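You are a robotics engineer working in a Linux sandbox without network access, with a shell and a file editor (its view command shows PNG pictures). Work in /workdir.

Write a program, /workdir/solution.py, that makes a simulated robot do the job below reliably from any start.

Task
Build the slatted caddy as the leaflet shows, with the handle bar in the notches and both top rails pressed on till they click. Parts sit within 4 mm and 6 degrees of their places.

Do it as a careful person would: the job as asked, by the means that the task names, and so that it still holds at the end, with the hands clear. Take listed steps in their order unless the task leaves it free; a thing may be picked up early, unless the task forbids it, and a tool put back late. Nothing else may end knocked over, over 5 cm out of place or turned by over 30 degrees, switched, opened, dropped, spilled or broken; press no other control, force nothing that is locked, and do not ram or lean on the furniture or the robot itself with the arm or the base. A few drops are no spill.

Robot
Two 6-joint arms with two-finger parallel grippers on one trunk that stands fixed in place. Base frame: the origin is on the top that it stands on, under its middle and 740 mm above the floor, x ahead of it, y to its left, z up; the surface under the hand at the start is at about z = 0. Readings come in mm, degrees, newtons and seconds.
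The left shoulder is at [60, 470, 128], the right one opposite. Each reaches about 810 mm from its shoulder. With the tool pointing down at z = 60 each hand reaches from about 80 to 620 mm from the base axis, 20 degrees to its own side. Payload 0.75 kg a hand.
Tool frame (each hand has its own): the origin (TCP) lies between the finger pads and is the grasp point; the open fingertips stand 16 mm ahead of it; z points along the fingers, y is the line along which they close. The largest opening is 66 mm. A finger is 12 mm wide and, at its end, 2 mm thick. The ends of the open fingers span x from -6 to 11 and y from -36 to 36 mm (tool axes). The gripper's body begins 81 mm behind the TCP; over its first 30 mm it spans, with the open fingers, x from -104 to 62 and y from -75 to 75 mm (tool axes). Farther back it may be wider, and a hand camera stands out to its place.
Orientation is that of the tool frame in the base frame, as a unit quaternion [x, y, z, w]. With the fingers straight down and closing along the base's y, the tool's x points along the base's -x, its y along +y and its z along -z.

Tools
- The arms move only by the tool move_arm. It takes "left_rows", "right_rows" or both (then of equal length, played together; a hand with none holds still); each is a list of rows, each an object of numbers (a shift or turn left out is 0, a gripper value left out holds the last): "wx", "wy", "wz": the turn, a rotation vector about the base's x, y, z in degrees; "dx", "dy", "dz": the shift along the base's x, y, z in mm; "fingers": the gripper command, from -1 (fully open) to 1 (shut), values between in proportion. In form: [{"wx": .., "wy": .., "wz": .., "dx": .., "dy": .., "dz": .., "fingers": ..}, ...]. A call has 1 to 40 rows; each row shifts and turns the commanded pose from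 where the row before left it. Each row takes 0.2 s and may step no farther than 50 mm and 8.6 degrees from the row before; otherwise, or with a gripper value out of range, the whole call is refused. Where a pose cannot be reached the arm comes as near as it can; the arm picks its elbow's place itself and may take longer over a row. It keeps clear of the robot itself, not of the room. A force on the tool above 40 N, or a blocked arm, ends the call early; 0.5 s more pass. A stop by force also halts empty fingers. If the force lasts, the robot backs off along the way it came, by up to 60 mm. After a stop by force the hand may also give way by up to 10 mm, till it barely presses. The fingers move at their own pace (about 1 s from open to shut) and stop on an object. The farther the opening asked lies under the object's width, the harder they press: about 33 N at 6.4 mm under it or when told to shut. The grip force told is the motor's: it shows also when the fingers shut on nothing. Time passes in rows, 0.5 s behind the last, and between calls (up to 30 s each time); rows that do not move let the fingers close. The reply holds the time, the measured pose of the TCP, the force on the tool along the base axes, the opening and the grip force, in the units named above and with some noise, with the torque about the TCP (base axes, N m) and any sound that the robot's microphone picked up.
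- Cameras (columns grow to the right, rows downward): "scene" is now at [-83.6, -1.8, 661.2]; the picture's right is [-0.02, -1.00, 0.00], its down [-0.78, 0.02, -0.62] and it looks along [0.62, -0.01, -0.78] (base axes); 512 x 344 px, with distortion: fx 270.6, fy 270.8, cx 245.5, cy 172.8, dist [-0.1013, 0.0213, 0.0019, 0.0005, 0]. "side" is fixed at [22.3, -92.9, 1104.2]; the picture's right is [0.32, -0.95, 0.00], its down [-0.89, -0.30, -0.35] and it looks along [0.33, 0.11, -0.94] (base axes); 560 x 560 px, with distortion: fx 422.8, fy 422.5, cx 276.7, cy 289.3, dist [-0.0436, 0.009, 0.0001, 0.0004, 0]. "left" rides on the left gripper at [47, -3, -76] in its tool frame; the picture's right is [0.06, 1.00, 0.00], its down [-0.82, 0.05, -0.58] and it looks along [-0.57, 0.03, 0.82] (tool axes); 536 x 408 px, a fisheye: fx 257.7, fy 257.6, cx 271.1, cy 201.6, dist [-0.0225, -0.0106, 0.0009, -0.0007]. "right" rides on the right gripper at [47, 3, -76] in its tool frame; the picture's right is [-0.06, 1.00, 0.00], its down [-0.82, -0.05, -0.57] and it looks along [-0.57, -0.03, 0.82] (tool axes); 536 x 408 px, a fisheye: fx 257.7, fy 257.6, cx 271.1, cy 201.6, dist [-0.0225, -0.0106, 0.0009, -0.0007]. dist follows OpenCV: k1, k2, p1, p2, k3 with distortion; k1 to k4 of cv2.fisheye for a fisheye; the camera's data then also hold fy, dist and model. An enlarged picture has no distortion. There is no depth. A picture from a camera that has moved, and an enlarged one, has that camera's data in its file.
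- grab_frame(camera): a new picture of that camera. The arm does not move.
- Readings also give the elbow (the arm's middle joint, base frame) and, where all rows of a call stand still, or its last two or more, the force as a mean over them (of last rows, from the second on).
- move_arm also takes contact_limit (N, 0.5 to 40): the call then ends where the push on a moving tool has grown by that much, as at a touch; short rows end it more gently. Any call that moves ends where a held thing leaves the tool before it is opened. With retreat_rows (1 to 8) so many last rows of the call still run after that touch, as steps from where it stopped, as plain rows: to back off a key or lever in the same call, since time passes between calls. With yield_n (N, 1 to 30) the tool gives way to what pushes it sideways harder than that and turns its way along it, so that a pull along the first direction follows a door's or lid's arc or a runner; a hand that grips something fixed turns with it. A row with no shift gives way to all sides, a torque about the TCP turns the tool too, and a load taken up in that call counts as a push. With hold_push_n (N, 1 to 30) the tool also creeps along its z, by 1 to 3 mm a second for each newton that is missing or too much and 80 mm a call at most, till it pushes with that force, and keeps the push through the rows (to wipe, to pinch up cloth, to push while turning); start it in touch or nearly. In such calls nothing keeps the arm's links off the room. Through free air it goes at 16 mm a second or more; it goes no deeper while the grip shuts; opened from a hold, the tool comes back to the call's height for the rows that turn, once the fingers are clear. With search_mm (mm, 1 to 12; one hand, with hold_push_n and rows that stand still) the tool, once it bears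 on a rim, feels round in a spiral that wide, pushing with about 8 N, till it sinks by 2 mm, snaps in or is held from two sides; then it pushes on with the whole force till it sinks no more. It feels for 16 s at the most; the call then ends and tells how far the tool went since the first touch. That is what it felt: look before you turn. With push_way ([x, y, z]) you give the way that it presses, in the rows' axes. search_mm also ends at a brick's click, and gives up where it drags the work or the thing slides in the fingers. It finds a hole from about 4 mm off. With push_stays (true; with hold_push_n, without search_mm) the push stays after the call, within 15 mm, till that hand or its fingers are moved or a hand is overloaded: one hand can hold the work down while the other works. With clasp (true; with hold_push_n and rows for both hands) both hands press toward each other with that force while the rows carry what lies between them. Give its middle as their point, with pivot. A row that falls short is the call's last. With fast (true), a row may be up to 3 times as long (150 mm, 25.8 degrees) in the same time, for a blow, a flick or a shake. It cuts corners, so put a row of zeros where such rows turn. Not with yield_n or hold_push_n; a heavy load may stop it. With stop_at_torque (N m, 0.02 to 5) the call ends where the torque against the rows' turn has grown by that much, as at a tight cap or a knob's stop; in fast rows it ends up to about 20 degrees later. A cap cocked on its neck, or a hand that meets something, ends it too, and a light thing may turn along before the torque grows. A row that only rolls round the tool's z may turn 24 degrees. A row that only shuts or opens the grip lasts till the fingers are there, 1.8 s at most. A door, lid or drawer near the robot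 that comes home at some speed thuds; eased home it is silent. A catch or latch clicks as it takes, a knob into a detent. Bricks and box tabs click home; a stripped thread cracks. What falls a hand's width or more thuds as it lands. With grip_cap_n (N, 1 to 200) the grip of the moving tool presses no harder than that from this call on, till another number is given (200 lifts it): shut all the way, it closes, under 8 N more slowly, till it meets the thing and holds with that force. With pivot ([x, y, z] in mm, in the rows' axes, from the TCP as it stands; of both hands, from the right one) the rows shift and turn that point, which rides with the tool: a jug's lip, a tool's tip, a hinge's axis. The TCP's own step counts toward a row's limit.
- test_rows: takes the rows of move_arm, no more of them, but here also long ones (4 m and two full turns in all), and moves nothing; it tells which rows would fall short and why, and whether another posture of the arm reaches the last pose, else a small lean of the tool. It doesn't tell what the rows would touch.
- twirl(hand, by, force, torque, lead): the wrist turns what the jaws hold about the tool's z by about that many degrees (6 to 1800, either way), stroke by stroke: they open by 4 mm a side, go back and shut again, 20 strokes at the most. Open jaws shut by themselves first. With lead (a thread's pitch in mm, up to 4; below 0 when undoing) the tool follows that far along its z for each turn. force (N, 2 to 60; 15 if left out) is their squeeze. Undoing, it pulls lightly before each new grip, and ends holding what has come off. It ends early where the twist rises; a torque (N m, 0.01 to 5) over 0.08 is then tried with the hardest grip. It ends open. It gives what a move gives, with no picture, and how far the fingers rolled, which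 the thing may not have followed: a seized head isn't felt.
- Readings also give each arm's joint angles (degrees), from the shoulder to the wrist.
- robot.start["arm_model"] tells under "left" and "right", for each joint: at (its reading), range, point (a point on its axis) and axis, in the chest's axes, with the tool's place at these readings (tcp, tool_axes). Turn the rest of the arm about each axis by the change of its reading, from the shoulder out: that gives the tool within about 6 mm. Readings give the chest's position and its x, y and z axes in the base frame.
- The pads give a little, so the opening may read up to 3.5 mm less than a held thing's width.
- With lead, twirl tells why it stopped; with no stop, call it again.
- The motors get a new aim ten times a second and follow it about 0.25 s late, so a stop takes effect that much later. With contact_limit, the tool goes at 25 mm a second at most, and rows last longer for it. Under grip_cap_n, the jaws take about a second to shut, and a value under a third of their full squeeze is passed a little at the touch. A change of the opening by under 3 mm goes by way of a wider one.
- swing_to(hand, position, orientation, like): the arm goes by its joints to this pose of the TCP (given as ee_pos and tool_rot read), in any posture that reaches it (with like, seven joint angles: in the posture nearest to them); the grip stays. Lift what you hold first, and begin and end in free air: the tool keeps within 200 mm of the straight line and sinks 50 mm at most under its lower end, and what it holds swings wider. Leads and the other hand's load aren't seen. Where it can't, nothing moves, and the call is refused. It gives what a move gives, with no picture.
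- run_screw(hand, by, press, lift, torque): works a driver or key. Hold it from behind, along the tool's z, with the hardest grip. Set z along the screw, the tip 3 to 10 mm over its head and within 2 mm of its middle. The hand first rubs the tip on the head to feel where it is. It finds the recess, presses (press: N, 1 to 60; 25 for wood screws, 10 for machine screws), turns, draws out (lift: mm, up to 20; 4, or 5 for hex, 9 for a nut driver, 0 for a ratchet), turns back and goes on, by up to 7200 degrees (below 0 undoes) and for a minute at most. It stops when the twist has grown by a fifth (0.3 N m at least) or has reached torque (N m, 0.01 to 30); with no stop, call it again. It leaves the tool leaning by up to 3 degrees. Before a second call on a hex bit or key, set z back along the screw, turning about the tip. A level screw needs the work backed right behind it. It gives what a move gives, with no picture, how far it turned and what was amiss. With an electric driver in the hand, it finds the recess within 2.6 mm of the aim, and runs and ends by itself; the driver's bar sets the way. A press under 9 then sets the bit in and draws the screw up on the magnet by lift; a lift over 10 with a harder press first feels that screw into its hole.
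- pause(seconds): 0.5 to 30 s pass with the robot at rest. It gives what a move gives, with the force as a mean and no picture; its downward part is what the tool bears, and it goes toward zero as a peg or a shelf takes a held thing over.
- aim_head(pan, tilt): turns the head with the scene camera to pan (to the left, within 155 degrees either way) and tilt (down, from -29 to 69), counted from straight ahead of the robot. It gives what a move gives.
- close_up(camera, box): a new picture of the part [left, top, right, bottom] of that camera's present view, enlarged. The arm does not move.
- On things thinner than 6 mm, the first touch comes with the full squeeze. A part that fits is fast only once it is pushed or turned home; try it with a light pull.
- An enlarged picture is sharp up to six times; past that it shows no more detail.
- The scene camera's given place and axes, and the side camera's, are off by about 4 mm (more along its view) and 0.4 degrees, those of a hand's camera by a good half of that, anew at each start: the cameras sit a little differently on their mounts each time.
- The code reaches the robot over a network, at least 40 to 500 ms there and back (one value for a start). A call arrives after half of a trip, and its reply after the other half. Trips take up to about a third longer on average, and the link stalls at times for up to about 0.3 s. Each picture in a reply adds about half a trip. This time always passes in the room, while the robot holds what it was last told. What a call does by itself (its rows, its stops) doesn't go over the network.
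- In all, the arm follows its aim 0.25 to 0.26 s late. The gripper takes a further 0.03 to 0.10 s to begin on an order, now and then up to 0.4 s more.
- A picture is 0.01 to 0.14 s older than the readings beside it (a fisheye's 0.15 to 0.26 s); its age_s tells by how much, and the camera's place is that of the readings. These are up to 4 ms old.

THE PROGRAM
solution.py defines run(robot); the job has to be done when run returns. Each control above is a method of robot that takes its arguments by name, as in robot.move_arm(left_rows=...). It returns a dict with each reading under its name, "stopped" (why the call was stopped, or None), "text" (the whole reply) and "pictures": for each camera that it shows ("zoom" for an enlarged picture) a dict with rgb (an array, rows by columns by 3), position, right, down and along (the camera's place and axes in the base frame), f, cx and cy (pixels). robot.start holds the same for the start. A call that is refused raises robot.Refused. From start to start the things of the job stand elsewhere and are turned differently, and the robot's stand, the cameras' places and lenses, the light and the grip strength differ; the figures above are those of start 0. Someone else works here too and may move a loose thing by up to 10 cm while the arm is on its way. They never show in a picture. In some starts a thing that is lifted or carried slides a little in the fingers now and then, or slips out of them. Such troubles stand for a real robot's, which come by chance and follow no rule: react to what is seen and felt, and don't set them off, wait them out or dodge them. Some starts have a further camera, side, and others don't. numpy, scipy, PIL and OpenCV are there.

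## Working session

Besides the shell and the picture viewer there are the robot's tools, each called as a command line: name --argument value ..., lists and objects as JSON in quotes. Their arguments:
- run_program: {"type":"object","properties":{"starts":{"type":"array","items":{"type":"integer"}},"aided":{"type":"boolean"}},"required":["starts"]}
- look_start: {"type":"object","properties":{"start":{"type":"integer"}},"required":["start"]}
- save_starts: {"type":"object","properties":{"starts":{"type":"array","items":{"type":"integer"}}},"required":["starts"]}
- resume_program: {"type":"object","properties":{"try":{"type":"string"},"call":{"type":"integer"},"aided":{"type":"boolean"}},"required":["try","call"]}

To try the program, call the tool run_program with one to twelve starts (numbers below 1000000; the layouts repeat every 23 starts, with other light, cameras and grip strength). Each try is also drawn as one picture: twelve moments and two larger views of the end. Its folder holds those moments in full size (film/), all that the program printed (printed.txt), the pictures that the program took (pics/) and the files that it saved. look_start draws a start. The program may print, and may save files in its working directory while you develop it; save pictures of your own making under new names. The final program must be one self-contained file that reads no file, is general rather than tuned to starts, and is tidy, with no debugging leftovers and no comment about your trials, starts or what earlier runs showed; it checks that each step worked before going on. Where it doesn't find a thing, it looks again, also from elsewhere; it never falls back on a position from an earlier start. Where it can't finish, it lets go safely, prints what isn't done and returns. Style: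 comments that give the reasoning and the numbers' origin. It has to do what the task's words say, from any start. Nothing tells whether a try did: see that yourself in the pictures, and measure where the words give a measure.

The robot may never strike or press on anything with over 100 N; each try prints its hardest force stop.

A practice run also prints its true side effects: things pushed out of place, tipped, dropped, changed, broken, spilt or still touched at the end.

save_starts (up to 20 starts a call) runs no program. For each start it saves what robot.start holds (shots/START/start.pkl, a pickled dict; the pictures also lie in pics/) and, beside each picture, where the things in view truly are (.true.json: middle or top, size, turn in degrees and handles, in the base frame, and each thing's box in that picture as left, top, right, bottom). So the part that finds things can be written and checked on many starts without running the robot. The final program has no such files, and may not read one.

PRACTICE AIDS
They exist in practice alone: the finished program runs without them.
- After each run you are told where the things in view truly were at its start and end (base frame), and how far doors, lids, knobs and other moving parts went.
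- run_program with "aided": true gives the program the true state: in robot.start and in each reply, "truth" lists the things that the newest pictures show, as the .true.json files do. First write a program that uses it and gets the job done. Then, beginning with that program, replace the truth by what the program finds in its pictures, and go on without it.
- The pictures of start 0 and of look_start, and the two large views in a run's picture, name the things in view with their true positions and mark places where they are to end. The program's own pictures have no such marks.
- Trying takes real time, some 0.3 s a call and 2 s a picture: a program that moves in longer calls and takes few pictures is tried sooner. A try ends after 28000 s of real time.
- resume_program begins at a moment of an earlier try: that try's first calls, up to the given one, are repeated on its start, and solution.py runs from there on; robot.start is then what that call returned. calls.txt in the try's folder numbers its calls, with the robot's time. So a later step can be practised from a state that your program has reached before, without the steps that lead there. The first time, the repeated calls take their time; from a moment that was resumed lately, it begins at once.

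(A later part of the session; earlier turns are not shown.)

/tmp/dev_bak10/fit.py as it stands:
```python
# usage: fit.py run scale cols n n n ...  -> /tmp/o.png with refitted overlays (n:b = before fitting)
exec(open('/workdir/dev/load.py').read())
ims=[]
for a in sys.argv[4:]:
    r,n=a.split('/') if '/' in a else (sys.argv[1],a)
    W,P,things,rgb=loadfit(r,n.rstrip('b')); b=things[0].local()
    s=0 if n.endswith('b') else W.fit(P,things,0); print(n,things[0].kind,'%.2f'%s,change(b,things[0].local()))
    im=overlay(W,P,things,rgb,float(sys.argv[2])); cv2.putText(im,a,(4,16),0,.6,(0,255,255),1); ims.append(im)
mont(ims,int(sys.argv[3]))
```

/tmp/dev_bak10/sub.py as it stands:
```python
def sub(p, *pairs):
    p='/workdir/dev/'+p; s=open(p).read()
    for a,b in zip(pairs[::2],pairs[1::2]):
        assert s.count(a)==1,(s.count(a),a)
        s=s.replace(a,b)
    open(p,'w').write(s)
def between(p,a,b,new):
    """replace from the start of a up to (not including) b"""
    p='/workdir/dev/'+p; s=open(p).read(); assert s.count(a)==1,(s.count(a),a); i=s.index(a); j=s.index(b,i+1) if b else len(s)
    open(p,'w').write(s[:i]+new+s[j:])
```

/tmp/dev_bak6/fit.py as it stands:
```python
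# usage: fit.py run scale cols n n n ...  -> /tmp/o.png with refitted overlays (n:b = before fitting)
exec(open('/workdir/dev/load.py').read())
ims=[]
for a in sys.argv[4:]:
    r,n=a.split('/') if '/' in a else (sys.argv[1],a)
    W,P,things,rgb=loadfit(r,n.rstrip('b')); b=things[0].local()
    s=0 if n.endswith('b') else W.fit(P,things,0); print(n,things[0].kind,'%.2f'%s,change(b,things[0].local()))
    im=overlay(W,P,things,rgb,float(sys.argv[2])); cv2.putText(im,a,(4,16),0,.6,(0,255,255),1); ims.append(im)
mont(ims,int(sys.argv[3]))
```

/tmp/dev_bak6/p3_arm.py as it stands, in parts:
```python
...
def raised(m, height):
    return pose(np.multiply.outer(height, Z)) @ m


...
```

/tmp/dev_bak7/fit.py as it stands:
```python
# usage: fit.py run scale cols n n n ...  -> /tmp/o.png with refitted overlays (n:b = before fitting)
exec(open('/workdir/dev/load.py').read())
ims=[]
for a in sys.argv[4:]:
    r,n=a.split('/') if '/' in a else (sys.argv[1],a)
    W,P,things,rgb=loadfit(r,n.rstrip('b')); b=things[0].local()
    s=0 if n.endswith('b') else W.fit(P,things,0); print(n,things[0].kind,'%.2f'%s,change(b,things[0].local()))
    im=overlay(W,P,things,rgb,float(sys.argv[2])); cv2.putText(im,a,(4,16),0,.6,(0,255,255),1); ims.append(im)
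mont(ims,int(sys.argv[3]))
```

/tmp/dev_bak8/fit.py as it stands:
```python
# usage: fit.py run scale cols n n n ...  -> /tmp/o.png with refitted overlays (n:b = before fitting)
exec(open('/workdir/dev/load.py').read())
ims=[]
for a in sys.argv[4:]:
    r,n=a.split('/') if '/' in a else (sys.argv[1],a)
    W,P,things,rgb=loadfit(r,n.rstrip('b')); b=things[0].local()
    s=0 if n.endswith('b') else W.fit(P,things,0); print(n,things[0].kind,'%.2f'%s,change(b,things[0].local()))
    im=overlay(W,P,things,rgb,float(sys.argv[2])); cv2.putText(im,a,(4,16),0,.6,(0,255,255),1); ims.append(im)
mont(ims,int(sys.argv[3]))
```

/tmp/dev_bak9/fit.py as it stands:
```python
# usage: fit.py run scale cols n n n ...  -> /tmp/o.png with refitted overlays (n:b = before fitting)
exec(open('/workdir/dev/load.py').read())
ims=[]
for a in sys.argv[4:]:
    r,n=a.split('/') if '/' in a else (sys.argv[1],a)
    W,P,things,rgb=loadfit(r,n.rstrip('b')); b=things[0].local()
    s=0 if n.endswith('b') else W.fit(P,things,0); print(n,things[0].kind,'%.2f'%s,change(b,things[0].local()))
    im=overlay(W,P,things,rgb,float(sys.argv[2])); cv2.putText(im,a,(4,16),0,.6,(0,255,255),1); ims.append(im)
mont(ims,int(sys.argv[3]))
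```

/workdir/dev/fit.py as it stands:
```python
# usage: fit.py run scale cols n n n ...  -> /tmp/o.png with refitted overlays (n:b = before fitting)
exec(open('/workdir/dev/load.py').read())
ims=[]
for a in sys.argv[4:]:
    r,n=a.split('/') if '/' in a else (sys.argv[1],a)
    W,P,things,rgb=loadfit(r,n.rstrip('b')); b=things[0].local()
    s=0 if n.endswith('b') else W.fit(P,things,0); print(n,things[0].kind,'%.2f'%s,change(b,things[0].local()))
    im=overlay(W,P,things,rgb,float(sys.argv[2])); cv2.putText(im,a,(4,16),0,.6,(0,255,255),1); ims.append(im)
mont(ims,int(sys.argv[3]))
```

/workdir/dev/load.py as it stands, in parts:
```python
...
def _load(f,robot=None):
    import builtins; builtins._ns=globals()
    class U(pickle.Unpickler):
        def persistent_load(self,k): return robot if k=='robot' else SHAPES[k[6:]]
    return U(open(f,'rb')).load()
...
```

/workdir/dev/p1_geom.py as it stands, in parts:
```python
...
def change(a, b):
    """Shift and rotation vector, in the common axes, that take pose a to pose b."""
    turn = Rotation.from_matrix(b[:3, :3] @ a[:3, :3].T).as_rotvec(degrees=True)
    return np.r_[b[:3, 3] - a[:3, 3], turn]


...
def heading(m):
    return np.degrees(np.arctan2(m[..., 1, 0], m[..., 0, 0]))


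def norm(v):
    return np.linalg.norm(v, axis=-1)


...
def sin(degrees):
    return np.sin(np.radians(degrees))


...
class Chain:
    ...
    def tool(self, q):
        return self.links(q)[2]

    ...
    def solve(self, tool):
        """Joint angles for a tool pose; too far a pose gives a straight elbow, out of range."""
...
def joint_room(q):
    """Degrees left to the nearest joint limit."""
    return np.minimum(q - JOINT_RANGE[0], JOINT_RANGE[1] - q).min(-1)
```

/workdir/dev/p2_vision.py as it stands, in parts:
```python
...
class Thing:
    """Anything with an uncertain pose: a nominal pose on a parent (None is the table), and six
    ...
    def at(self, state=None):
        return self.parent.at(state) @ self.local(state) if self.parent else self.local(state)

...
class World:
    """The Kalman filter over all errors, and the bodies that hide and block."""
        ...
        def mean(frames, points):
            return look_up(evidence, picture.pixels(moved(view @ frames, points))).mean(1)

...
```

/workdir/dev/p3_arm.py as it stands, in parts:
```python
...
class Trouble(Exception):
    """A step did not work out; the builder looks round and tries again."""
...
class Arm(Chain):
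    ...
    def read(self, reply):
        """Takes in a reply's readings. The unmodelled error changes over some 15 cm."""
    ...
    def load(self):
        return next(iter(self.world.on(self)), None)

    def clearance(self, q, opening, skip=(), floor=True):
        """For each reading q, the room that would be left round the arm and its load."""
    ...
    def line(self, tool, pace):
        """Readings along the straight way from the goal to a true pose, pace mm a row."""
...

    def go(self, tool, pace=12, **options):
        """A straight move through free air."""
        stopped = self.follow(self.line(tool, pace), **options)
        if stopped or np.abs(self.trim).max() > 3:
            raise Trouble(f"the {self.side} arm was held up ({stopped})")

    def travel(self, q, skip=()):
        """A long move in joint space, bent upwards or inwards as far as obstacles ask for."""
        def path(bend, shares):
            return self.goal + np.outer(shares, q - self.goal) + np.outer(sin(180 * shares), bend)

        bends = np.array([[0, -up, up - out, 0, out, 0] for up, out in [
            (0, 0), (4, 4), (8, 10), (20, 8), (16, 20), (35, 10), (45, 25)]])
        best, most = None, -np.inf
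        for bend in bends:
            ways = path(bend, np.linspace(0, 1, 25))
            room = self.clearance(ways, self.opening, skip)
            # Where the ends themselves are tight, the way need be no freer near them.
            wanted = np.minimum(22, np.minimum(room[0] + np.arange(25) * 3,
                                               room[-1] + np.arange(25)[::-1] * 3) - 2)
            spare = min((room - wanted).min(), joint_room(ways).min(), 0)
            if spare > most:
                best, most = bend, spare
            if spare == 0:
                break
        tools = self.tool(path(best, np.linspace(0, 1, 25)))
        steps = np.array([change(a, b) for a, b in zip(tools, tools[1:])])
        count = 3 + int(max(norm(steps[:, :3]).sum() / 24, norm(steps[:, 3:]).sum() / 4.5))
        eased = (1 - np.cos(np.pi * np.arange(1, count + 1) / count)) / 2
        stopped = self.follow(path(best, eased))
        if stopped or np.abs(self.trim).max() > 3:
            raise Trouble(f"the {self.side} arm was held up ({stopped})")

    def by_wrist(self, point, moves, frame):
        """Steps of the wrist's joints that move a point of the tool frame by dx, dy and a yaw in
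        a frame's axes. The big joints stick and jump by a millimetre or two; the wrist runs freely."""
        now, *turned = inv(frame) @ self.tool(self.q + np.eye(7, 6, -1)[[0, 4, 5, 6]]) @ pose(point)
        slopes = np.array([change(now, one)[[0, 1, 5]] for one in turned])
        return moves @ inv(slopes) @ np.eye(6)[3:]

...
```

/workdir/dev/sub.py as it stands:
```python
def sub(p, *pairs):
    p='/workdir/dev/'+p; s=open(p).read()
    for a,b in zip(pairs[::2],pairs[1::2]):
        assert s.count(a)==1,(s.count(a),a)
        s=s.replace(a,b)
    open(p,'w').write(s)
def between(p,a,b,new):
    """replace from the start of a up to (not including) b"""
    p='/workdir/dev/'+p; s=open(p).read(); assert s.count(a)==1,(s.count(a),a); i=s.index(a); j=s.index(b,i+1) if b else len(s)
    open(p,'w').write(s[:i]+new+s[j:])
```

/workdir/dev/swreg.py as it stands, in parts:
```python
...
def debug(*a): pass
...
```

```bash
cd /workdir && sed -n 400,440p runs/033_start18/dbg.txt | cut -c1-170; echo; sed -n 570,620p runs/033_start17/dbg.txt | cut -c1-170
```

```text
[393 785s] survey [('leaflet', [470.0, -60.0, -0.0], 3), ('base', [220.0, -33.0, 1.0], -32), ('long holder', [169.0, 213.0, -0.0], -122), ('end holder', [288.0, -275.0, -
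[393 785s] checkpoint
[395 785s] PLAN pick notched slat right [22.   0.  12.5] [ 0. -0. -1.] [ 0.  0. -1.]
[398 808s]    fit257 right notched slatx1 1.00 d=1.3/0.2
[400 811s]    fit258 right notched slatx1 1.00 d=0.2/0.1
[403 817s] grip miss [-0.7 -0.8  0.6  0.2 -0.5  0. ] [-0.6  0.1  0.3]
[404 818s] opening 11.1 [-0.5  0.3  0.6]
[406 822s]    fit259 right notched slatx1 1.00 d=0.6/0.6
[406 822s] in hand [ 0.8 -0.  -1.  -0.3  1.   0.2] 11.1
[406 822s] checkpoint
[407 822s] PLAN put notched slat right [-100.     0.    83.5] [82.  25.3 79.9  0.4 73.4 24.9]
[410 828s]    fit260 right basex7 0.98 d=0.2/0.0
[410 828s]    fit261 scene basex7 0.94 d=0.1/0.0
[410 828s]    fit262 right notched slatx1 0.98 d=0.2/0.3
[410 828s]    fit263 scene notched slatx1 0.95 d=0.1/0.1
[410 828s] above [-0.7  0.1 81.8  0.   0.4 -0.1] mouth 45.0
[413 832s]    fit264 right basex7 0.99 d=0.3/0.1
[413 832s]    fit265 scene basex7 0.94 d=0.1/0.0
[413 832s]    fit266 right notched slatx1 0.99 d=0.1/0.1
[413 832s]    fit267 scene notched slatx1 0.94 d=0.1/0.0
[417 839s] hover [-0.3 -0.7 49.3 -0.2  0.2  0.2] [ 0.7 -0.  50.3  0.1 -0.2  0.1] [-0.   0.  -0.7 -0.4  0.3  0.2]
[418 846s] pushed [-0.1  0.  36.5 -0.  -0.2  0.1] [-0.1 -0.6  0.5]
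[421 848s]    fit268 right basex7 1.00 d=0.2/0.1
[421 848s]    fit269 scene basex7 0.96 d=0.1/0.0
[421 848s]    fit270 right notched slatx1 0.95 d=0.1/0.2
[421 848s]    fit271 scene notched slatx1 0.00 d=0.0/0.0
[421 848s] entered? [ 0.   0.3 32.  -0.  -0.5  0.1] [ 0.   0.  -0.7 -0.4  0.5  0.2]
[422 853s] down [-0.5 -0.2  0.2  0.1  0.2  0.4] [-0.2  0.4  0.9] None
[426 857s]    fit272 right basex7 0.99 d=0.5/0.1
[426 857s]    fit273 scene basex7 0.94 d=0.1/0.0
[426 857s]    fit274 right notched slatx1 0.98 d=0.6/0.3
[426 857s]    fit275 scene notched slatx1 0.73 d=0.1/0.1
[426 857s]    fit276 scene notched slatx1 0.73 d=0.4/0.2
[426 857s]    fit277 right notched slatx1 0.98 d=0.7/0.2
[426 857s]    fit278 right notched slatx1 0.99 d=1.3/0.5
[426 857s]    fit279 scene notched slatx1 0.00 d=0.0/0.0
[426 857s]    fit280 scene notched slatx1 1.00 d=4.9/4.1
[426 857s]    fit281 right notched slatx1 0.88 d=0.1/0.6
[426 857s] SEATED notched slat [-3.6  0.   3.4  0.8  4.6 -0.2] 0.942315631967571
[426 857s] TROUBLE the notched slat is not in its place
[426 857s] checkpoint

[512 1029s] opening 39.2 [-1.2 -1.1  0.7]
[514 1032s]    fit361 right top railx1 1.00 d=0.1/0.1
[514 1032s] in hand [ 0.7  0.   1.4 -0.   0.3 -0.1] 39.2
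[514 1032s] checkpoint
[515 1032s] PLAN put top rail right [103.    0.  113.5] [ 85.9  13.1  94.8 -17.4  55.9  48.1]
[518 1040s]    fit362 right basex11 0.07 d=0.0/0.0
[518 1040s]    fit363 scene basex11 0.06 d=0.0/0.0
[518 1040s]    fit364 scene basex11 0.06 d=0.0/0.0
[518 1040s]    fit365 right basex11 0.07 d=0.0/0.0
[518 1040s]    fit366 right basex11 0.12 d=0.0/0.0
[518 1040s]    fit367 scene basex11 0.08 d=0.0/0.0
[518 1040s]    fit368 scene basex11 0.08 d=0.0/0.0
[518 1040s]    fit369 right basex11 0.12 d=0.0/0.0
[518 1040s] TROUBLE the base is not where it was
[518 1040s] checkpoint
[523 1054s]    fit370 scene basex11 0.11 d=0.0/0.0
[524 1054s]    fit371 scene basex11 0.96 d=0.0/0.0
[525 1054s]    fit372 scene basex11 0.98 d=5.2/3.3
[525 1054s]    fit373 scene basex11 0.55 d=0.0/0.0
[525 1054s]    fit374 scene basex11 0.98 d=5.2/3.3
[525 1054s] survey [('leaflet', [520.0, -48.0, -0.0], 6), ('base', [155.0, -99.0, 0.0], 105), ('long holder', [216.0, 231.0, -0.0], 106), ('end holder', [301.0, -260.0, -
[525 1054s] checkpoint
[526 1054s] PLAN put top rail right [103.    0.  113.5] [  68.4   38.3   53.6   21.1  103.6 -121.9]
[530 1070s]    fit375 right basex11 0.55 d=0.0/0.0
[530 1070s]    fit376 scene basex11 0.98 d=0.2/0.0
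[530 1070s]    fit377 scene basex11 0.98 d=0.2/0.0
[530 1070s]    fit378 right basex11 0.55 d=0.0/0.0
[530 1070s]    fit379 right basex11 0.60 d=0.0/0.0
[530 1070s]    fit380 scene basex11 0.98 d=0.2/0.0
[530 1070s]    fit381 scene basex11 0.98 d=0.2/0.0
[530 1070s]    fit382 right basex11 0.60 d=0.0/0.0
[530 1070s] TROUBLE the base is not where it was
[530 1070s] checkpoint
[536 1090s]    fit383 scene basex11 0.97 d=0.2/0.0
[536 1090s]    fit384 scene top railx1 0.98 d=0.1/0.1
[536 1090s] SEATED top rail [ 0.5 -0.6  0.1 -0.2  0.   0.4] 0.9833980460950981
[536 1090s] survey [('leaflet', [520.0, -48.0, -0.0], 6), ('base', [155.0, -99.0, 0.0], 105), ('long holder', [216.0, 231.0, -0.0], 106), ('end holder', [301.0, -260.0, -
[536 1090s] checkpoint
[537 1090s] PLAN put top rail right [103.    0.  113.5] [  68.4   38.3   53.5   21.1  103.7 -121.9]
[541 1103s]    fit385 right basex11 0.58 d=0.0/0.0
[541 1103s]    fit386 scene basex11 0.98 d=0.1/0.0
[541 1103s]    fit387 scene basex11 0.98 d=0.1/0.0
[541 1103s]    fit388 right basex11 0.58 d=0.0/0.0
[541 1103s]    fit389 right basex11 0.61 d=6.3/0.5
[541 1103s]    fit390 scene basex11 0.98 d=1.0/0.0
[541 1103s]    fit391 scene basex11 0.98 d=0.1/0.0
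[541 1103s]    fit392 right basex11 0.60 d=6.4/0.5
[541 1103s] TROUBLE the base is not where it was
[541 1103s] checkpoint
[554 1147s]    fit393 scene basex11 0.97 d=0.1/0.0
[554 1147s]    fit394 scene top railx1 0.98 d=0.0/0.1
```

```bash
cd /workdir && sed -n 620,660p runs/033_start17/dbg.txt | cut -c1-170; python dev/fit.py 033_start17 1 3 375b 375 379 385 389 376
```

```text
[554 1147s]    fit394 scene top railx1 0.98 d=0.0/0.1
[554 1147s] SEATED top rail [ 0.4 -0.6  0.1 -0.4 -0.1  0.4] 0.9841221718787383
[555 1147s]    fit395 scene top railx1 1.00 d=0.0/0.0
[556 1147s]    fit396 scene top railx1 1.00 d=7.9/2.2
[556 1147s] survey [('leaflet', [520.0, -48.0, -0.0], 6), ('base', [155.0, -99.0, 0.0], 105), ('long holder', [216.0, 231.0, -0.0], 106), ('end holder', [302.0, -260.0, -
[556 1147s] checkpoint
[557 1147s] PLAN pick top rail right [ 0.   0.  11.5] [ 0.  0. -1.] [-0. -0. -1.]
[560 1155s]    fit397 right top railx1 1.00 d=2.3/0.3
[562 1158s]    fit398 right top railx1 1.00 d=0.6/0.2
[564 1161s] grip miss [-1.  -0.5 -1.   0.1  0.1  0.3] [ 0.1 -0.2  0.8]
[565 1162s] opening 39.2 [ 1.1 -0.4  2.5]
[567 1165s]    fit399 right top railx1 1.00 d=0.3/0.3
[567 1165s] in hand [ 1.2 -0.   0.3  0.1  0.2 -0.2] 39.2
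[567 1165s] checkpoint
[568 1165s] PLAN put top rail right [103.    0.  113.5] [80.3 24.3 74.7  0.9 82.7 68.5]
[570 1171s] INDUCED 9.099999999999909 [313.4, -116.5, 174.7]
[570 1171s] TROUBLE the right arm was held up (induced drop)
[570 1171s] checkpoint
[577 1184s]    fit400 scene basex11 0.97 d=0.1/0.0
[577 1184s]    fit401 scene top railx1 0.98 d=0.0/0.1
[577 1184s] SEATED top rail [ 0.4 -0.6  0.1 -0.5 -0.1  0.5] 0.9795662216086198
[578 1184s]    fit402 scene top railx1 0.98 d=0.0/0.0
[579 1184s]    fit403 scene top railx1 1.00 d=2.6/2.3
[579 1184s] survey [('leaflet', [520.0, -48.0, -0.0], 6), ('base', [155.0, -99.0, 1.0], 105), ('long holder', [216.0, 231.0, -0.0], 106), ('end holder', [301.0, -260.0, -
[579 1184s] checkpoint
[580 1184s] PLAN pick top rail right [ 0.   0.  11.5] [ 0. -0. -1.] [-0.  0. -1.]
[583 1194s]    fit404 right top railx1 1.00 d=1.5/0.2
[585 1196s]    fit405 right top railx1 1.00 d=0.1/0.1
[589 1202s] grip miss [ 1.1 -0.6  1.3  0.2  0.3  0. ] [-0.7 -0.7  0.7]
[590 1203s] opening 38.8 [-1.  -0.6  0.9]
[592 1206s]    fit406 right top railx1 1.00 d=0.3/0.3
[592 1206s] in hand [-1.  -0.  -1.2 -0.  -0.  -0.2] 38.8
[592 1206s] checkpoint
[593 1206s] PLAN put top rail right [103.    0.  113.5] [80.5 24.3 74.9  1.1 82.6 68.7]
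[596 1212s]    fit407 right basex11 0.92 d=1.1/0.1
[596 1212s]    fit408 scene basex11 0.95 d=0.1/0.1
[596 1212s]    fit409 right top railx1 1.00 d=0.2/0.1
[596 1212s]    fit410 scene top railx1 0.99 d=0.6/0.1
[596 1212s] above [-2.1  0.8 46.1  0.   0.1 -0.1] mouth 13.0
[599 1215s]    fit411 right basex11 0.98 d=0.4/0.1
[599 1215s]    fit412 scene basex11 0.97 d=0.1/0.1
375b base 0.00 [0. 0. 0. 0. 0. 0.]
375 base 0.55 [-0.05 -0.04 -0.04 -0.01 -0.   -0.03]
379 base 0.60 [-0.1  -0.89 -0.   -0.   -0.   -0.03]
385 base 0.58 [ 0.08 -0.28 -0.06 -0.01 -0.   -0.03]
389 base 0.61 [-0.02 -1.07 -0.   -0.   -0.   -0.01]
376 base 0.98 [-0.08 -0.06  0.1  -0.    0.01  0.01]
```

View /tmp/o.png

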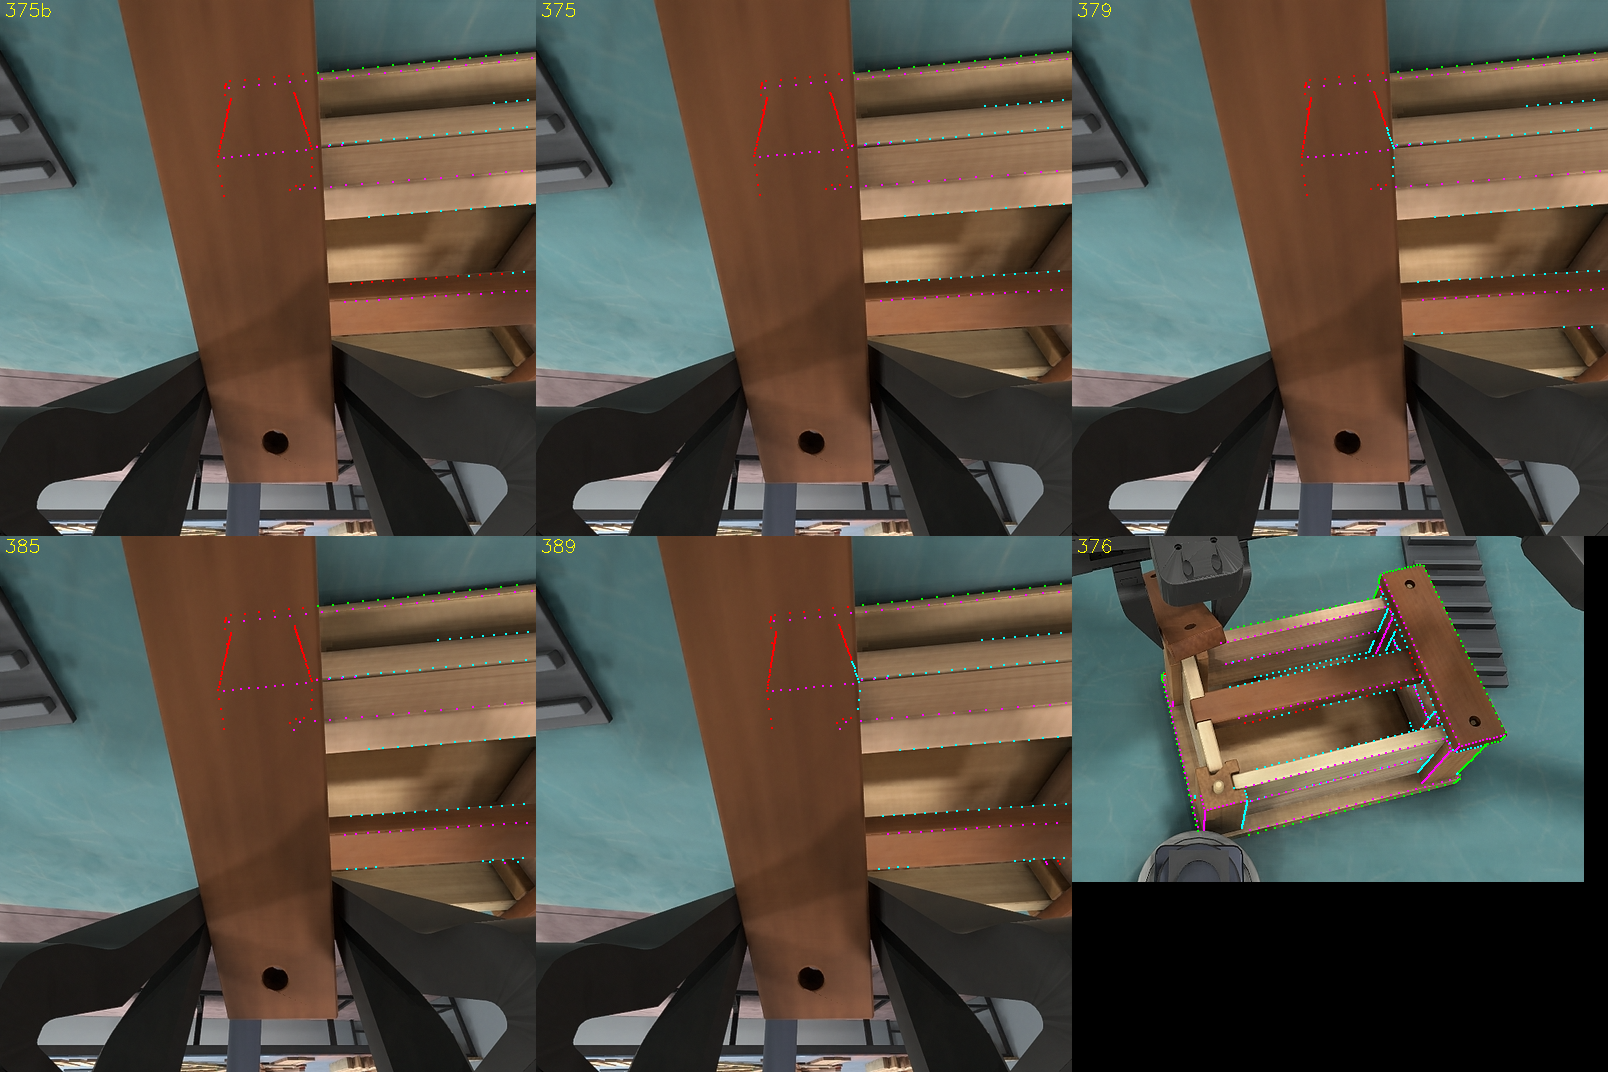

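```bash
cd /workdir && python dev/fit.py 033_start17 0.8 3 361b 362b 363b 370b 372 383b; python - <<'E'
import json
for l in open('/workdir/runs/033_start17/mv.txt'):
    m=json.loads(l)
    if 513<=m['call']<=531: print(m['call'],m['fn'],m['n'],[round(x) for x in m['q0']],[round(x) for x in m['q']],m['f'],m['stop'])
E
```

```text
361b top rail 0.00 [0. 0. 0. 0. 0. 0.]
362b base 0.00 [0. 0. 0. 0. 0. 0.]
363b base 0.00 [0. 0. 0. 0. 0. 0.]
370b base 0.00 [0. 0. 0. 0. 0. 0.]
372 base 0.98 [ 4.23  3.05  0.28 -0.02  0.06 -3.26]
383b base 0.00 [0. 0. 0. 0. 0. 0.]
513 withdraw 10 [37, 29, 91, 27, 49, -67] [37, 24, 87, 24, 58, -62] [0.51, -0.26, -2.16] None
516 travel 28 [37, 24, 87, 24, 58, -62] [84, 11, 88, -17, 64, 43] [7.0, -3.32, 3.75] None
519 withdraw 4 [84, 11, 88, -17, 64, 43] [84, 11, 87, -16, 66, 43] [1.85, -0.81, -1.18] None
521 travel 31 [84, 11, 87, -17, 66, 43] [-25, -25, 105, 0, 100, 0] [1.87, -0.25, 0.6] None
528 travel 51 [-25, -25, 105, 0, 100, 0] [68, 39, 43, 22, 113, -118] [-1.32, -3.01, -0.95] None
531 withdraw 5 [68, 39, 43, 22, 113, -118] [68, 39, 40, 22, 115, -117] [-1.93, -5.26, -2.78] None
```

View /tmp/o.png

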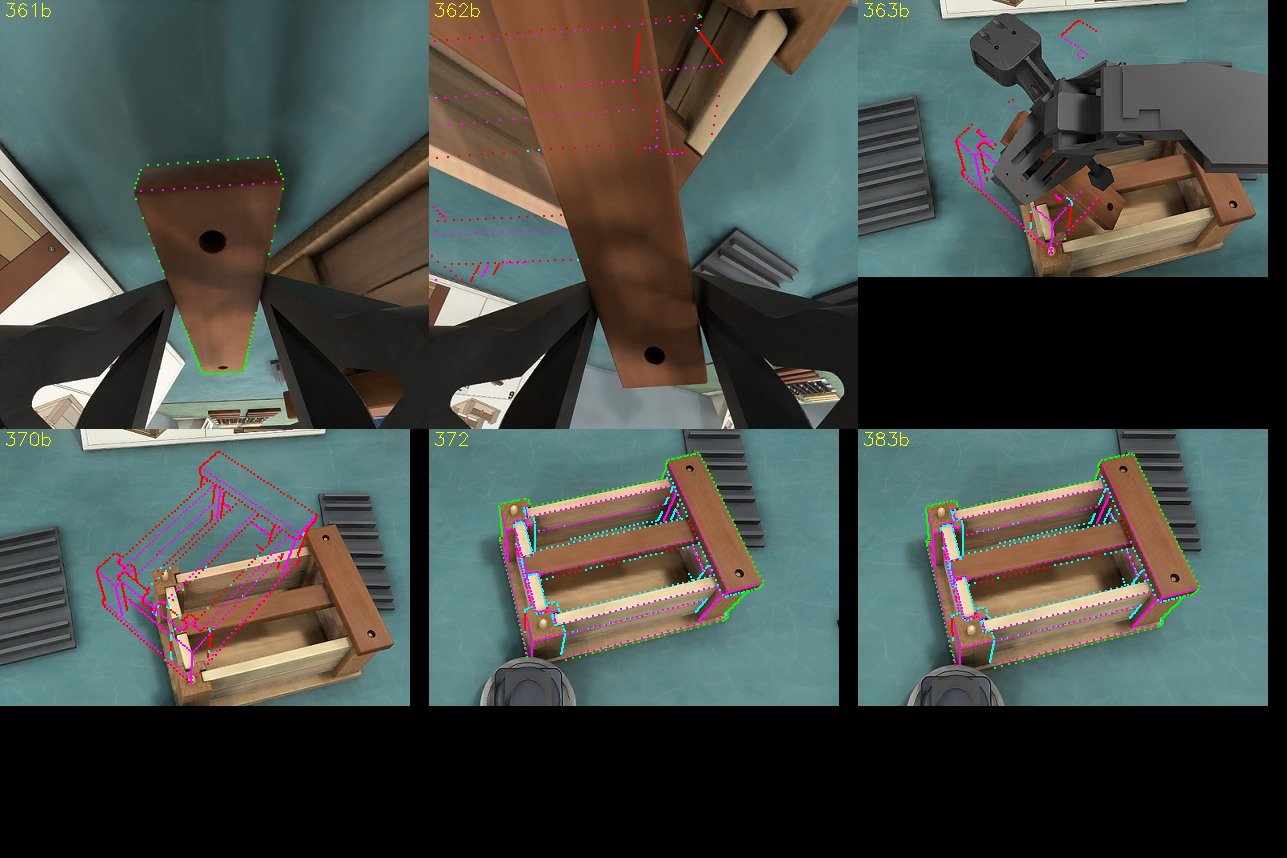

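```bash
cd /workdir && cat dev/load.py; ls runs/033_start17/ck51*; cat > /tmp/t.py <<'E'
exec(open('/workdir/dev/load.py').read())
import json
b=_load('/workdir/runs/033_start17/ck514.pkl',None,globals())
arm=b.arms[1]
m=[json.loads(l) for l in open('/workdir/runs/033_start17/mv.txt')]
m=[x for x in m if x['call']==516][0]
q=np.array(m['want']); print(arm.goal,q, arm.at()[:3,3], b.base.at()[:3,3], heading(b.base.at()))
def path(bend, shares): return arm.goal + np.outer(shares, q - arm.goal) + np.outer(sin(180 * shares), bend)
for up,out in [(0, 0), (4, 4), (8, 10), (20, 8), (16, 20), (35, 10), (45, 25)]:
    ways=path(np.array([0,-up,up-out,0,out,0]),np.linspace(0,1,25))
    room=arm.clearance(ways,arm.opening)
    print(up,out,room.round().astype(int), joint_room(ways).min().round())
E
python /tmp/t.py
```

```text
import glob, json, pickle, sys, os, time
for _f in sorted(glob.glob('/workdir/dev/p[0-9]_*.py')): exec(compile(open(_f).read(),_f,'exec'))
np.set_printoptions(precision=2,suppress=True,linewidth=200)
def undist(p):
    K=np.array([[p['f'],0,p['cx']],[0,p['fy'],p['cy']],[0,0,1]]); f=p['f']*.92; K2=np.array([[f,0,p['cx']],[0,f,p['cy']],[0,0,1]])
    q=dict(p); q['rgb']=cv2.undistort(p['rgb'],K,np.array(p['dist']),None,K2); q['f']=f; return q
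def campose(p):
    u,_,v=np.linalg.svd(np.array([p['right'],p['down'],p['along']]).T); m=pose(p['position']); m[:3,:3]=u@v; return m
def truth(n):
    T={}
    for f in sorted(glob.glob(f'/workdir/shots/{n}/pics/*.true.json')):
        for t in json.load(open(f))['things']: T[(t['name'],*t['centre'])]=t
    return list(T.values())
def overlay(W,P,things,rgb,sc=1.5):
    E=Edges(W,P,things,W.state,np.zeros((len(W.state),1)),0); im=cv2.resize(rgb[...,::-1].copy(),None,fx=sc,fy=sc,interpolation=cv2.INTER_CUBIC)
    if len(E.pixels):
        m=E.pull(np.zeros(len(E.pixels)),.5)[0]
        for u,f,r,k in zip(E.pixels,E.free,E.rim,m):
            c=(0,0,255) if k<.2 and r else (0,255,0) if f else (255,255,0) if r else (255,0,255)
            u=((u+.5)*sc).astype(int); im[u[1]-1:u[1]+1,u[0]-1:u[0]+1]=c
    return im
def mont(ims,cols,out='/tmp/o.png'):
    H=max(i.shape[0] for i in ims); Wd=max(i.shape[1] for i in ims)
    ims=[cv2.copyMakeBorder(i,0,H-i.shape[0],0,Wd-i.shape[1],cv2.BORDER_CONSTANT) for i in ims]
    while len(ims)%cols: ims.append(np.zeros_like(ims[0]))
    cv2.imwrite(out,np.vstack([np.hstack(ims[r*cols:(r+1)*cols]) for r in range(len(ims)//cols)]))
def debug(*a): print(*a)
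def checkpoint(b): pass
def _load(f,robot=None):
    import builtins; builtins._ns=globals()
    class U(pickle.Unpickler):
        def persistent_load(self,k): return robot if k=='robot' else SHAPES[k[6:]]
    return U(open(f,'rb')).load()
def rundir(r): return r if os.path.isdir(r) else sorted(glob.glob(f'/workdir/runs/{r}*'))[0]
def picfile(d,call):
    calls=[int(l.split()[0]) for l in open(d+'/calls.txt') if 'close_up' in l]; files=sorted(glob.glob(d+'/pics/*_zoom.png'),key=lambda f:int(os.path.basename(f).split('_')[0]))
    return files[calls.index(call)-len(calls)]
def loadfit(r,n):
    d=rundir(r); W,meta,cam,things=_load(f'{d}/fits/{n}.pkl'); meta['rgb']=cv2.imread(picfile(d,meta['call']))[...,::-1].copy()
    return W,Picture(meta,cam),things,meta['rgb']
runs/033_start17/ck514.pkl
runs/033_start17/ck518.pklTraceback (most recent call last):
  File "/tmp/t.py", line 3, in <module>
    b=_load('/workdir/runs/033_start17/ck514.pkl',None,globals())
TypeError: _load() takes from 1 to 2 positional arguments but 3 were given
```

```bash
cd /workdir && sed -i "s/,None,globals())/)/" /tmp/t.py && python /tmp/t.py
```

```text
[ 36.6   23.82  86.84  24.    58.25 -61.31] [ 85.85  10.86  88.52 -15.74  64.    45.02] [ 419.22 -108.46   81.82] [237.58 -33.63   1.08] 139.23636498335932
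0 0 [ 22  10   1  -5 -10  -8 -11 -13  -7  -7  -8  -6  -4  -5  -5  -1   2   6  11  14  11  13  20  27  30] 46.0
4 4 [22 10  0 -7 -7 -8 -7 -7 -7 -3  4 12 15 19 20 23 26 28 30 27 24 25 28 30 30] 46.0
8 10 [22 10  0 -8 -6 -3  5 13 22 30 30 30 30 30 30 30 30 30 30 30 30 30 30 30 30] 46.0
20 8 [ 22   5 -10  -7  -6   3  13  22  30  30  30  30  30  30  30  30  30  30  30  30  30  30  30  30  30] 46.0
16 20 [22  7 -7  4 22 30 30 30 30 30 30 30 30 30 30 30 30 30 30 30 30 30 30 30 30] 45.0
35 10 [22  3 -6 -2 11 23 30 30 30 30 30 30 30 30 30 30 30 30 30 30 30 30 30 30 30] 46.0
45 25 [22 -5  8 30 30 30 30 30 30 30 30 30 30 30 30 30 30 30 30 30 30 30 30 30 30] 40.0
```

```bash
cd /workdir && cat > dev/trreg.py <<'E'
# replays the first long move after each checkpoint: how much room did the chosen way leave?
exec(open('/workdir/dev/load.py').read())
Thing.last_place=None; World.clicks=0
class Stop(Exception): pass
out=[]
for d in sorted(sum([glob.glob('/workdir/runs/%s*'%r) for r in sys.argv[1:]],[])):
    mv=[json.loads(l) for l in open(d+'/mv.txt')]
    for f in glob.glob(d+'/ck*.pkl'):
        c=int(f.split('ck')[-1][:-4]); b=_load(f)
        for arm in b.arms:
            m=next((m for m in mv if m['call']>c and m['side']==arm.side),None)
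            if not m or m['fn']!='travel' or m['call']>c+8 or np.abs(arm.q-m['q0']).max()>.3: continue
            got=[]
            def follow(path,**k): got.extend(path); arm.goal=arm.q=path[-1]
            arm.follow=follow; q0=arm.goal.copy(); t=time.time()
            try: arm.travel(np.array(m['want']))
            except Trouble as e: print('TROUBLE',d[-14:],c,e); continue
            t=time.time()-t
            p=np.r_[[q0],got]; p=np.vstack([np.linspace(a,b,3)[:2] for a,b in zip(p,p[1:])]+[p[-1:]])
            room=arm.clearance(p,arm.opening)
            out.append((room.min(),min(room[0],room[-1]),d.split('/')[-1],c,arm.side,arm.load and arm.load.kind,len(got),round(t,2)))
out.sort(key=lambda o:o[0]); print(len(out),'rows',np.mean([o[6] for o in out]),'t',np.mean([o[7] for o in out]))
for o in out[:22]: print('%.0f %.0f'%o[:2],*o[2:])
E
time python dev/trreg.py 030 031 032 033
```

```text
1114 rows 28.471274685816876 t 0.12107719928186714
-37 -37 031_start261 116 left None 26 0.04
-23 -23 030_start239 94 left None 26 0.06
-20 -20 031_start262 98 left None 25 0.05
-18 -18 030_start239 94 right long slat 33 0.47
-18 -18 031_start255 40 left None 28 0.06
-17 -16 031_start262 98 right long slat 32 0.4
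-16 -9 031_start261 116 right long slat 23 0.36
-11 -11 031_start255 40 right None 28 0.35
-7 -3 033_start20 477 right top rail 37 0.43
-7 21 030_start247 336 right top rail 28 0.54
-6 22 033_start17 514 right top rail 28 0.44
-1 -1 033_start17 429 left handle bar 37 0.39
-1 -1 033_start20 486 right top rail 29 0.07
0 0 033_start20 359 right top rail 15 0.14
4 4 031_start257 320 right top rail 41 0.31
8 8 030_start232 31 right None 35 0.06
8 8 031_start255 357 right top rail 29 0.2
10 10 031_start261 248 right None 32 0.04
10 10 032_start10 206 right None 52 0.04
10 10 032_start12 210 right None 54 0.04
11 11 032_start8 329 right None 34 0.13
12 12 033_start19 267 right None 54 0.06
real	4m49.713s
user	4m32.349s
sys	0m2.700s
```

```bash
cd /workdir && grep -nE "^\[(9[0-9]|10[0-9]|11[0-9]|12[0-2]) " runs/031_start261/dbg.txt | grep -v "   fit" | cut -c1-200; python - <<'E'
import json
for l in open('/workdir/runs/031_start261/mv.txt'):
    m=json.loads(l)
    if 100<=m['call']<=124: print(m['call'],m['side'],m['fn'],m['n'],[round(x) for x in m['q0']],[round(x) for x in m['q']],m['f'],m['stop'])
E
grep -nE "^\[(33[0-9]|34[0-9]) " runs/030_start247/dbg.txt | cut -c1-160
```

```text
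91:[101 141s] test left hand would fall short: row 10 (row 10: the arm would meet the robot's body; short by 34.0 mm and 0.0 degrees; no clear posture reaches the last p
92:[102 141s] PLAN pick long slat right [-60.3   0.   12.5] [ 0.6 -0.  -0.8] [-0.2  0.6 -0.8]
96:[113 186s] grip miss [-0.4  0.1 -0.7  0.   0.3 -0.2] [-1.9 -3.3  0.5]
97:[114 188s] opening 11.1 [-1.6 -3.9  0.4]
99:[116 191s] in hand [ 0.5  0.2  1.  -0.2 -0.2  0.2] 11.0
100:[116 191s] checkpoint
101:[116 191s] PASS long slat right [  0.6   0.   -0.8 -61.3  -0.1  12.8] [  0.   1.  -0.  31. -12.   0.] [362.5   6.1 185.4]
103 left travel 32 [78, 24, 72, -5, 82, 46] [-25, -25, 105, 0, 100, 0] [1.77, 0.53, 1.19] None
105 right travel 26 [-25, -25, 104, 0, 100, 0] [73, 7, 75, 0, 98, 1] [-0.04, -1.13, -0.7] None
108 right travel 35 [73, 7, 75, 0, 98, 0] [58, 40, 63, 36, 58, 115] [-1.38, -2.04, 0.34] None
110 right go 3 [58, 40, 63, 36, 58, 115] [60, 45, 60, 36, 56, 116] [-2.16, -3.46, 0.39] None
112 right settle 1 [60, 45, 60, 36, 56, 116] [60, 45, 59, 36, 56, 116] [-2.26, -4.23, -0.03] None
113 right close_on 9 [60, 45, 59, 36, 56, 116] [62, 52, 53, 36, 54, 117] [-1.92, -3.32, 0.46] None
115 right withdraw 10 [62, 52, 53, 36, 54, 117] [62, 49, 46, 32, 62, 124] [0.57, 0.51, -2.18] None
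117 right travel 19 [62, 49, 46, 32, 62, 124] [42, 20, 76, 37, 58, 31] [2.5, 2.55, 0.1] None
121 left travel 26 [-25, -25, 105, 0, 100, 0] [43, 5, 98, 40, 52, -16] [-1.4, 1.79, -1.04] None
123 left go 4 [43, 5, 98, 40, 52, -16] [46, 10, 97, 41, 48, -16] [-1.6, 1.84, -0.04] None
370:[330 664s]    fit232 right top railx1 1.00 d=1.0/0.2
371:[333 670s] grip miss [ 0.6 -0.7 -0.3  0.3 -0.1  0.1] [-1.5 -1.1  0.5]
372:[334 671s] opening 39.3 [-1.9 -1.7  0.3]
373:[336 674s]    fit233 right top railx1 1.00 d=1.2/0.5
374:[336 674s] in hand [-0.7  0.3  1.2 -0.2 -0.1 -0.4] 39.3
375:[336 674s] checkpoint
376:[337 674s] PLAN put top rail right [103.    0.  113.5] [ 86.   13.6  94.3 -17.3  56.3  48.8]
377:[340 682s]    fit234 right basex11 0.12 d=0.0/0.0
378:[340 682s]    fit235 scene basex11 0.09 d=0.0/0.0
379:[340 682s]    fit236 right basex11 0.31 d=0.0/0.0
380:[340 682s]    fit237 scene basex11 0.09 d=0.0/0.0
381:[340 682s] TROUBLE the base is not where it was
382:[340 682s] checkpoint
383:[345 697s]    fit238 scene basex11 0.30 d=0.0/0.0
384:[346 697s]    fit239 scene basex11 0.96 d=0.0/0.0
385:[347 697s]    fit240 scene basex11 0.98 d=0.0/0.0
386:[347 697s]    fit241 scene basex11 0.53 d=0.0/0.0
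387:[347 697s]    fit242 scene basex11 0.98 d=9.2/1.6
388:[347 697s] survey [('leaflet', [500.0, -48.0, -0.0], 6), ('base', [195.0, -71.0, 0.0], 134), ('long holder', [215.0, 231.0, -0.0], 105), ('end holder', [301
389:[347 697s] checkpoint
390:[347 697s] PASS top rail right [  0.4  -0.   -0.9 -39.1   0.   14.2] [  0.   1.  -0.  31. -10.   0.] [369.2   2.2 190.7]
```

```bash
cd /workdir && cp -r dev /tmp/dev_bak11 && grep -n "travel(" dev/p4_job.py && python - <<'E'
exec(open('/workdir/dev/sub.py').read())
between('p3_arm.py','    def travel(self, q, skip=()):','    def by_wrist(', '''    def route(self, q, rise, fall, up, out):
        """Readings from the goal to q, and how many mm along the way each is: straight up by
        rise, over in joint space, bent by up at the shoulder and out at the wrist, and straight
        down by fall. A degree of turn counts as 5 mm."""
        first, last = (self.solve(raised(self.tool(end), np.arange(0, height + 1, 15)))
                       for end, height in [(self.goal, rise), (q, fall)])
        shares = np.linspace(0, 1, 33)[1:-1]
        bend = np.outer(sin(180 * shares), [0, -up, up - out, 0, out, 0])
        path = np.r_[first, first[-1] + np.outer(shares, last[-1] - first[-1]) + bend, last[::-1]]
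        tools = self.tool(path)
        steps = np.array([change(a, b) for a, b in zip(tools, tools[1:])])
        return path, np.r_[0, np.cumsum(np.maximum(norm(steps[:, :3]), 5 * norm(steps[:, 3:])))]

    def travel(self, q):
        """A long move by the plainest route that keeps 20 mm from all things, or else the freest."""
        bends = [(0, 0), (4, 4), (8, 10), (20, 8), (16, 20), (35, 10), (45, 25)]
        best = -np.inf, None, None
        for ends, bend in product([(0, 0), (75, 0), (0, 60), (75, 60)], bends):
            path, along = self.route(q, *ends, *bend)
            room = self.clearance(path, self.opening)
            # Where the ends themselves are tight, the way need be no freer near them.
            wanted = np.minimum(room[0] + along / 6, room[-1] + (along[-1] - along) / 6).clip(None, 22) - 2
            spare = min((room - wanted).min(), 0)
            if spare > best[0] and joint_room(path).min() > 0 and room.min() > min(*room[[0, -1]], 2) - 4:
                best = spare, path, along
            if best[0] == 0:
                break
        _, path, along = best
        debug("route", ends, bend, best[0]) if best[0] < -3 or sum(ends) else None  #D
        if path is None:
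            raise Trouble(f"the {self.side} arm finds no free way")
        count = 3 + int(along[-1] / 24)
        eased = along[-1] * (1 - np.cos(np.pi * np.arange(1, count + 1) / count)) / 2
        self.glide(np.stack([np.interp(eased, along, joint) for joint in path.T], -1))

''')
between('p3_arm.py','    def go(self, tool, pace=12, **options):','    def route(', '''    def glide(self, path):
        """Follows a path through free air. An arm that ends 3 degrees off has met something."""
        stopped = self.follow(path)
        if stopped or np.abs(self.trim).max() > 3:
            raise Trouble(f"the {self.side} arm was held up ({stopped})")

    def go(self, tool, pace=12):
        self.glide(self.line(tool, pace))

''')
E
grep -n "\.go(" dev/p4_job.py
python - <<'E'
import re
s=open('/workdir/dev/trreg.py').read()
s=s.replace("        for arm in b.arms:\n","        for arm in sorted(b.arms,key=lambda a:next((m['call'] for m in mv if m['call']>c and m['side']==a.side),0)):\n")
s=s.replace("arm.goal=arm.q=path[-1]","arm.goal=arm.q=path[-1]; arm.trim=0*arm.trim")
s=s.replace("class Stop","def debug(*a): print(d[-12:],c,*a)\nclass Stop")
open('/workdir/dev/trreg.py','w').write(s)
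E
(python dev/trreg.py 030 032 > /tmp/a.txt 2>&1 &) ; python dev/trreg.py 031 033 > /tmp/b.txt 2>&1; sleep 20; grep -c route /tmp/a.txt /tmp/b.txt; cut -c1-120 /tmp/a.txt | head -60; cut -c1-120 /tmp/b.txt | head -60
```

```text
323:        arm.travel(arm.joints(pose(spot, np.degrees(np.arctan2(*towards[::-1])) * Z) @ DOWN))
672:            arm.travel(PARK)
687:        arm.travel(arm.joints(backed(thing.at() @ grip, short + 35)))
738:        giver.travel(giver.joints(frame @ inv(part.local())))
758:        arm.travel(arm.joints(backed(tool, 50)))
784:        arm.travel(arm.joints(raised(tool, 190)))
895:        arm.travel(arm.joints(self.holding(part, place, seat.mouth + APPROACH)))
689:        arm.go(backed(thing.at() @ grip, short))
761:        arm.go(backed(tool, 20))
848:        arm.go(self.holding(part, place, hover), pace=6)
/tmp/a.txt:3
/tmp/b.txt:5
030_start247 336 route (75, 60) (45, 25) -3.1715631296832107
/032_start15 466 route (75, 0) (20, 8) 0
/032_start16 67 route (75, 60) (45, 25) -1.765019068486506
559 rows 27.389982110912342 t 0.16758497316636853
10 10 032_start10 206 right None 49 0.14
10 10 032_start12 210 right None 51 0.08
11 11 032_start8 329 right None 32 0.08
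12 12 032_start12 62 left None 9 0.08
13 13 032_start12 481 right top rail 50 0.09
14 14 032_start7 462 right None 30 0.07
14 14 030_start231 325 right top rail 31 0.5
15 15 032_start7 68 left long slat 16 0.35
15 15 030_start241 72 left long slat 25 0.62
17 17 032_start16 67 left long slat 30 2.66
17 21 030_start247 336 right top rail 18 2.94
17 17 030_start251 260 left long slat 22 0.98
17 17 032_start14 147 right None 51 0.08
18 18 032_start12 72 left long slat 29 0.09
18 18 030_start232 334 right top rail 29 0.56
19 19 032_start16 39 left long slat 25 0.35
19 19 030_start232 182 left long slat 34 0.37
19 19 030_start232 249 right notched slat 16 0.37
19 20 030_start234 318 left handle bar 21 0.41
19 19 032_start7 253 left long slat 17 0.28
19 30 032_start14 240 left None 26 0.36
20 20 032_start7 128 left long slat 23 0.51
/033_start17 429 route (75, 60) (45, 25) -2.216542235130005
/033_start17 514 route (75, 60) (45, 25) -3.0515961279377954
/033_start19 249 route (75, 0) (20, 8) 0
/033_start20 477 route (75, 60) (45, 25) -3.9602927721740286
/033_start23 400 route (75, 0) (45, 25) 0
555 rows 27.589189189189188 t 0.171009009009009
-7 -3 033_start20 477 right top rail 38 2.21
-1 -1 033_start17 429 left handle bar 37 2.86
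0 0 033_start20 359 right top rail 15 0.17
3 3 033_start20 486 left None 27 0.18
4 4 031_start257 320 right top rail 39 0.45
8 8 031_start255 357 right top rail 27 0.24
10 10 031_start261 248 right None 32 0.07
12 12 033_start19 267 right None 51 0.07
14 14 031_start254 334 right top rail 31 0.47
15 15 033_start20 464 right None 27 0.08
15 15 031_start256 169 right None 52 0.07
15 15 031_start264 75 left long slat 22 0.43
15 15 031_start255 188 left long slat 13 0.19
15 16 033_start18 279 left long slat 24 0.38
15 15 031_start261 175 right end slat 12 0.24
16 17 031_start257 291 left handle bar 20 0.33
17 17 033_start18 327 right None 8 0.08
17 22 033_start17 514 right top rail 18 2.5
18 18 033_start18 371 right None 8 0.08
18 18 033_start18 349 right None 8 0.1
18 18 031_start260 246 right notched slat 28 0.66
18 18 033_start16 40 left long slat 25 0.43
```

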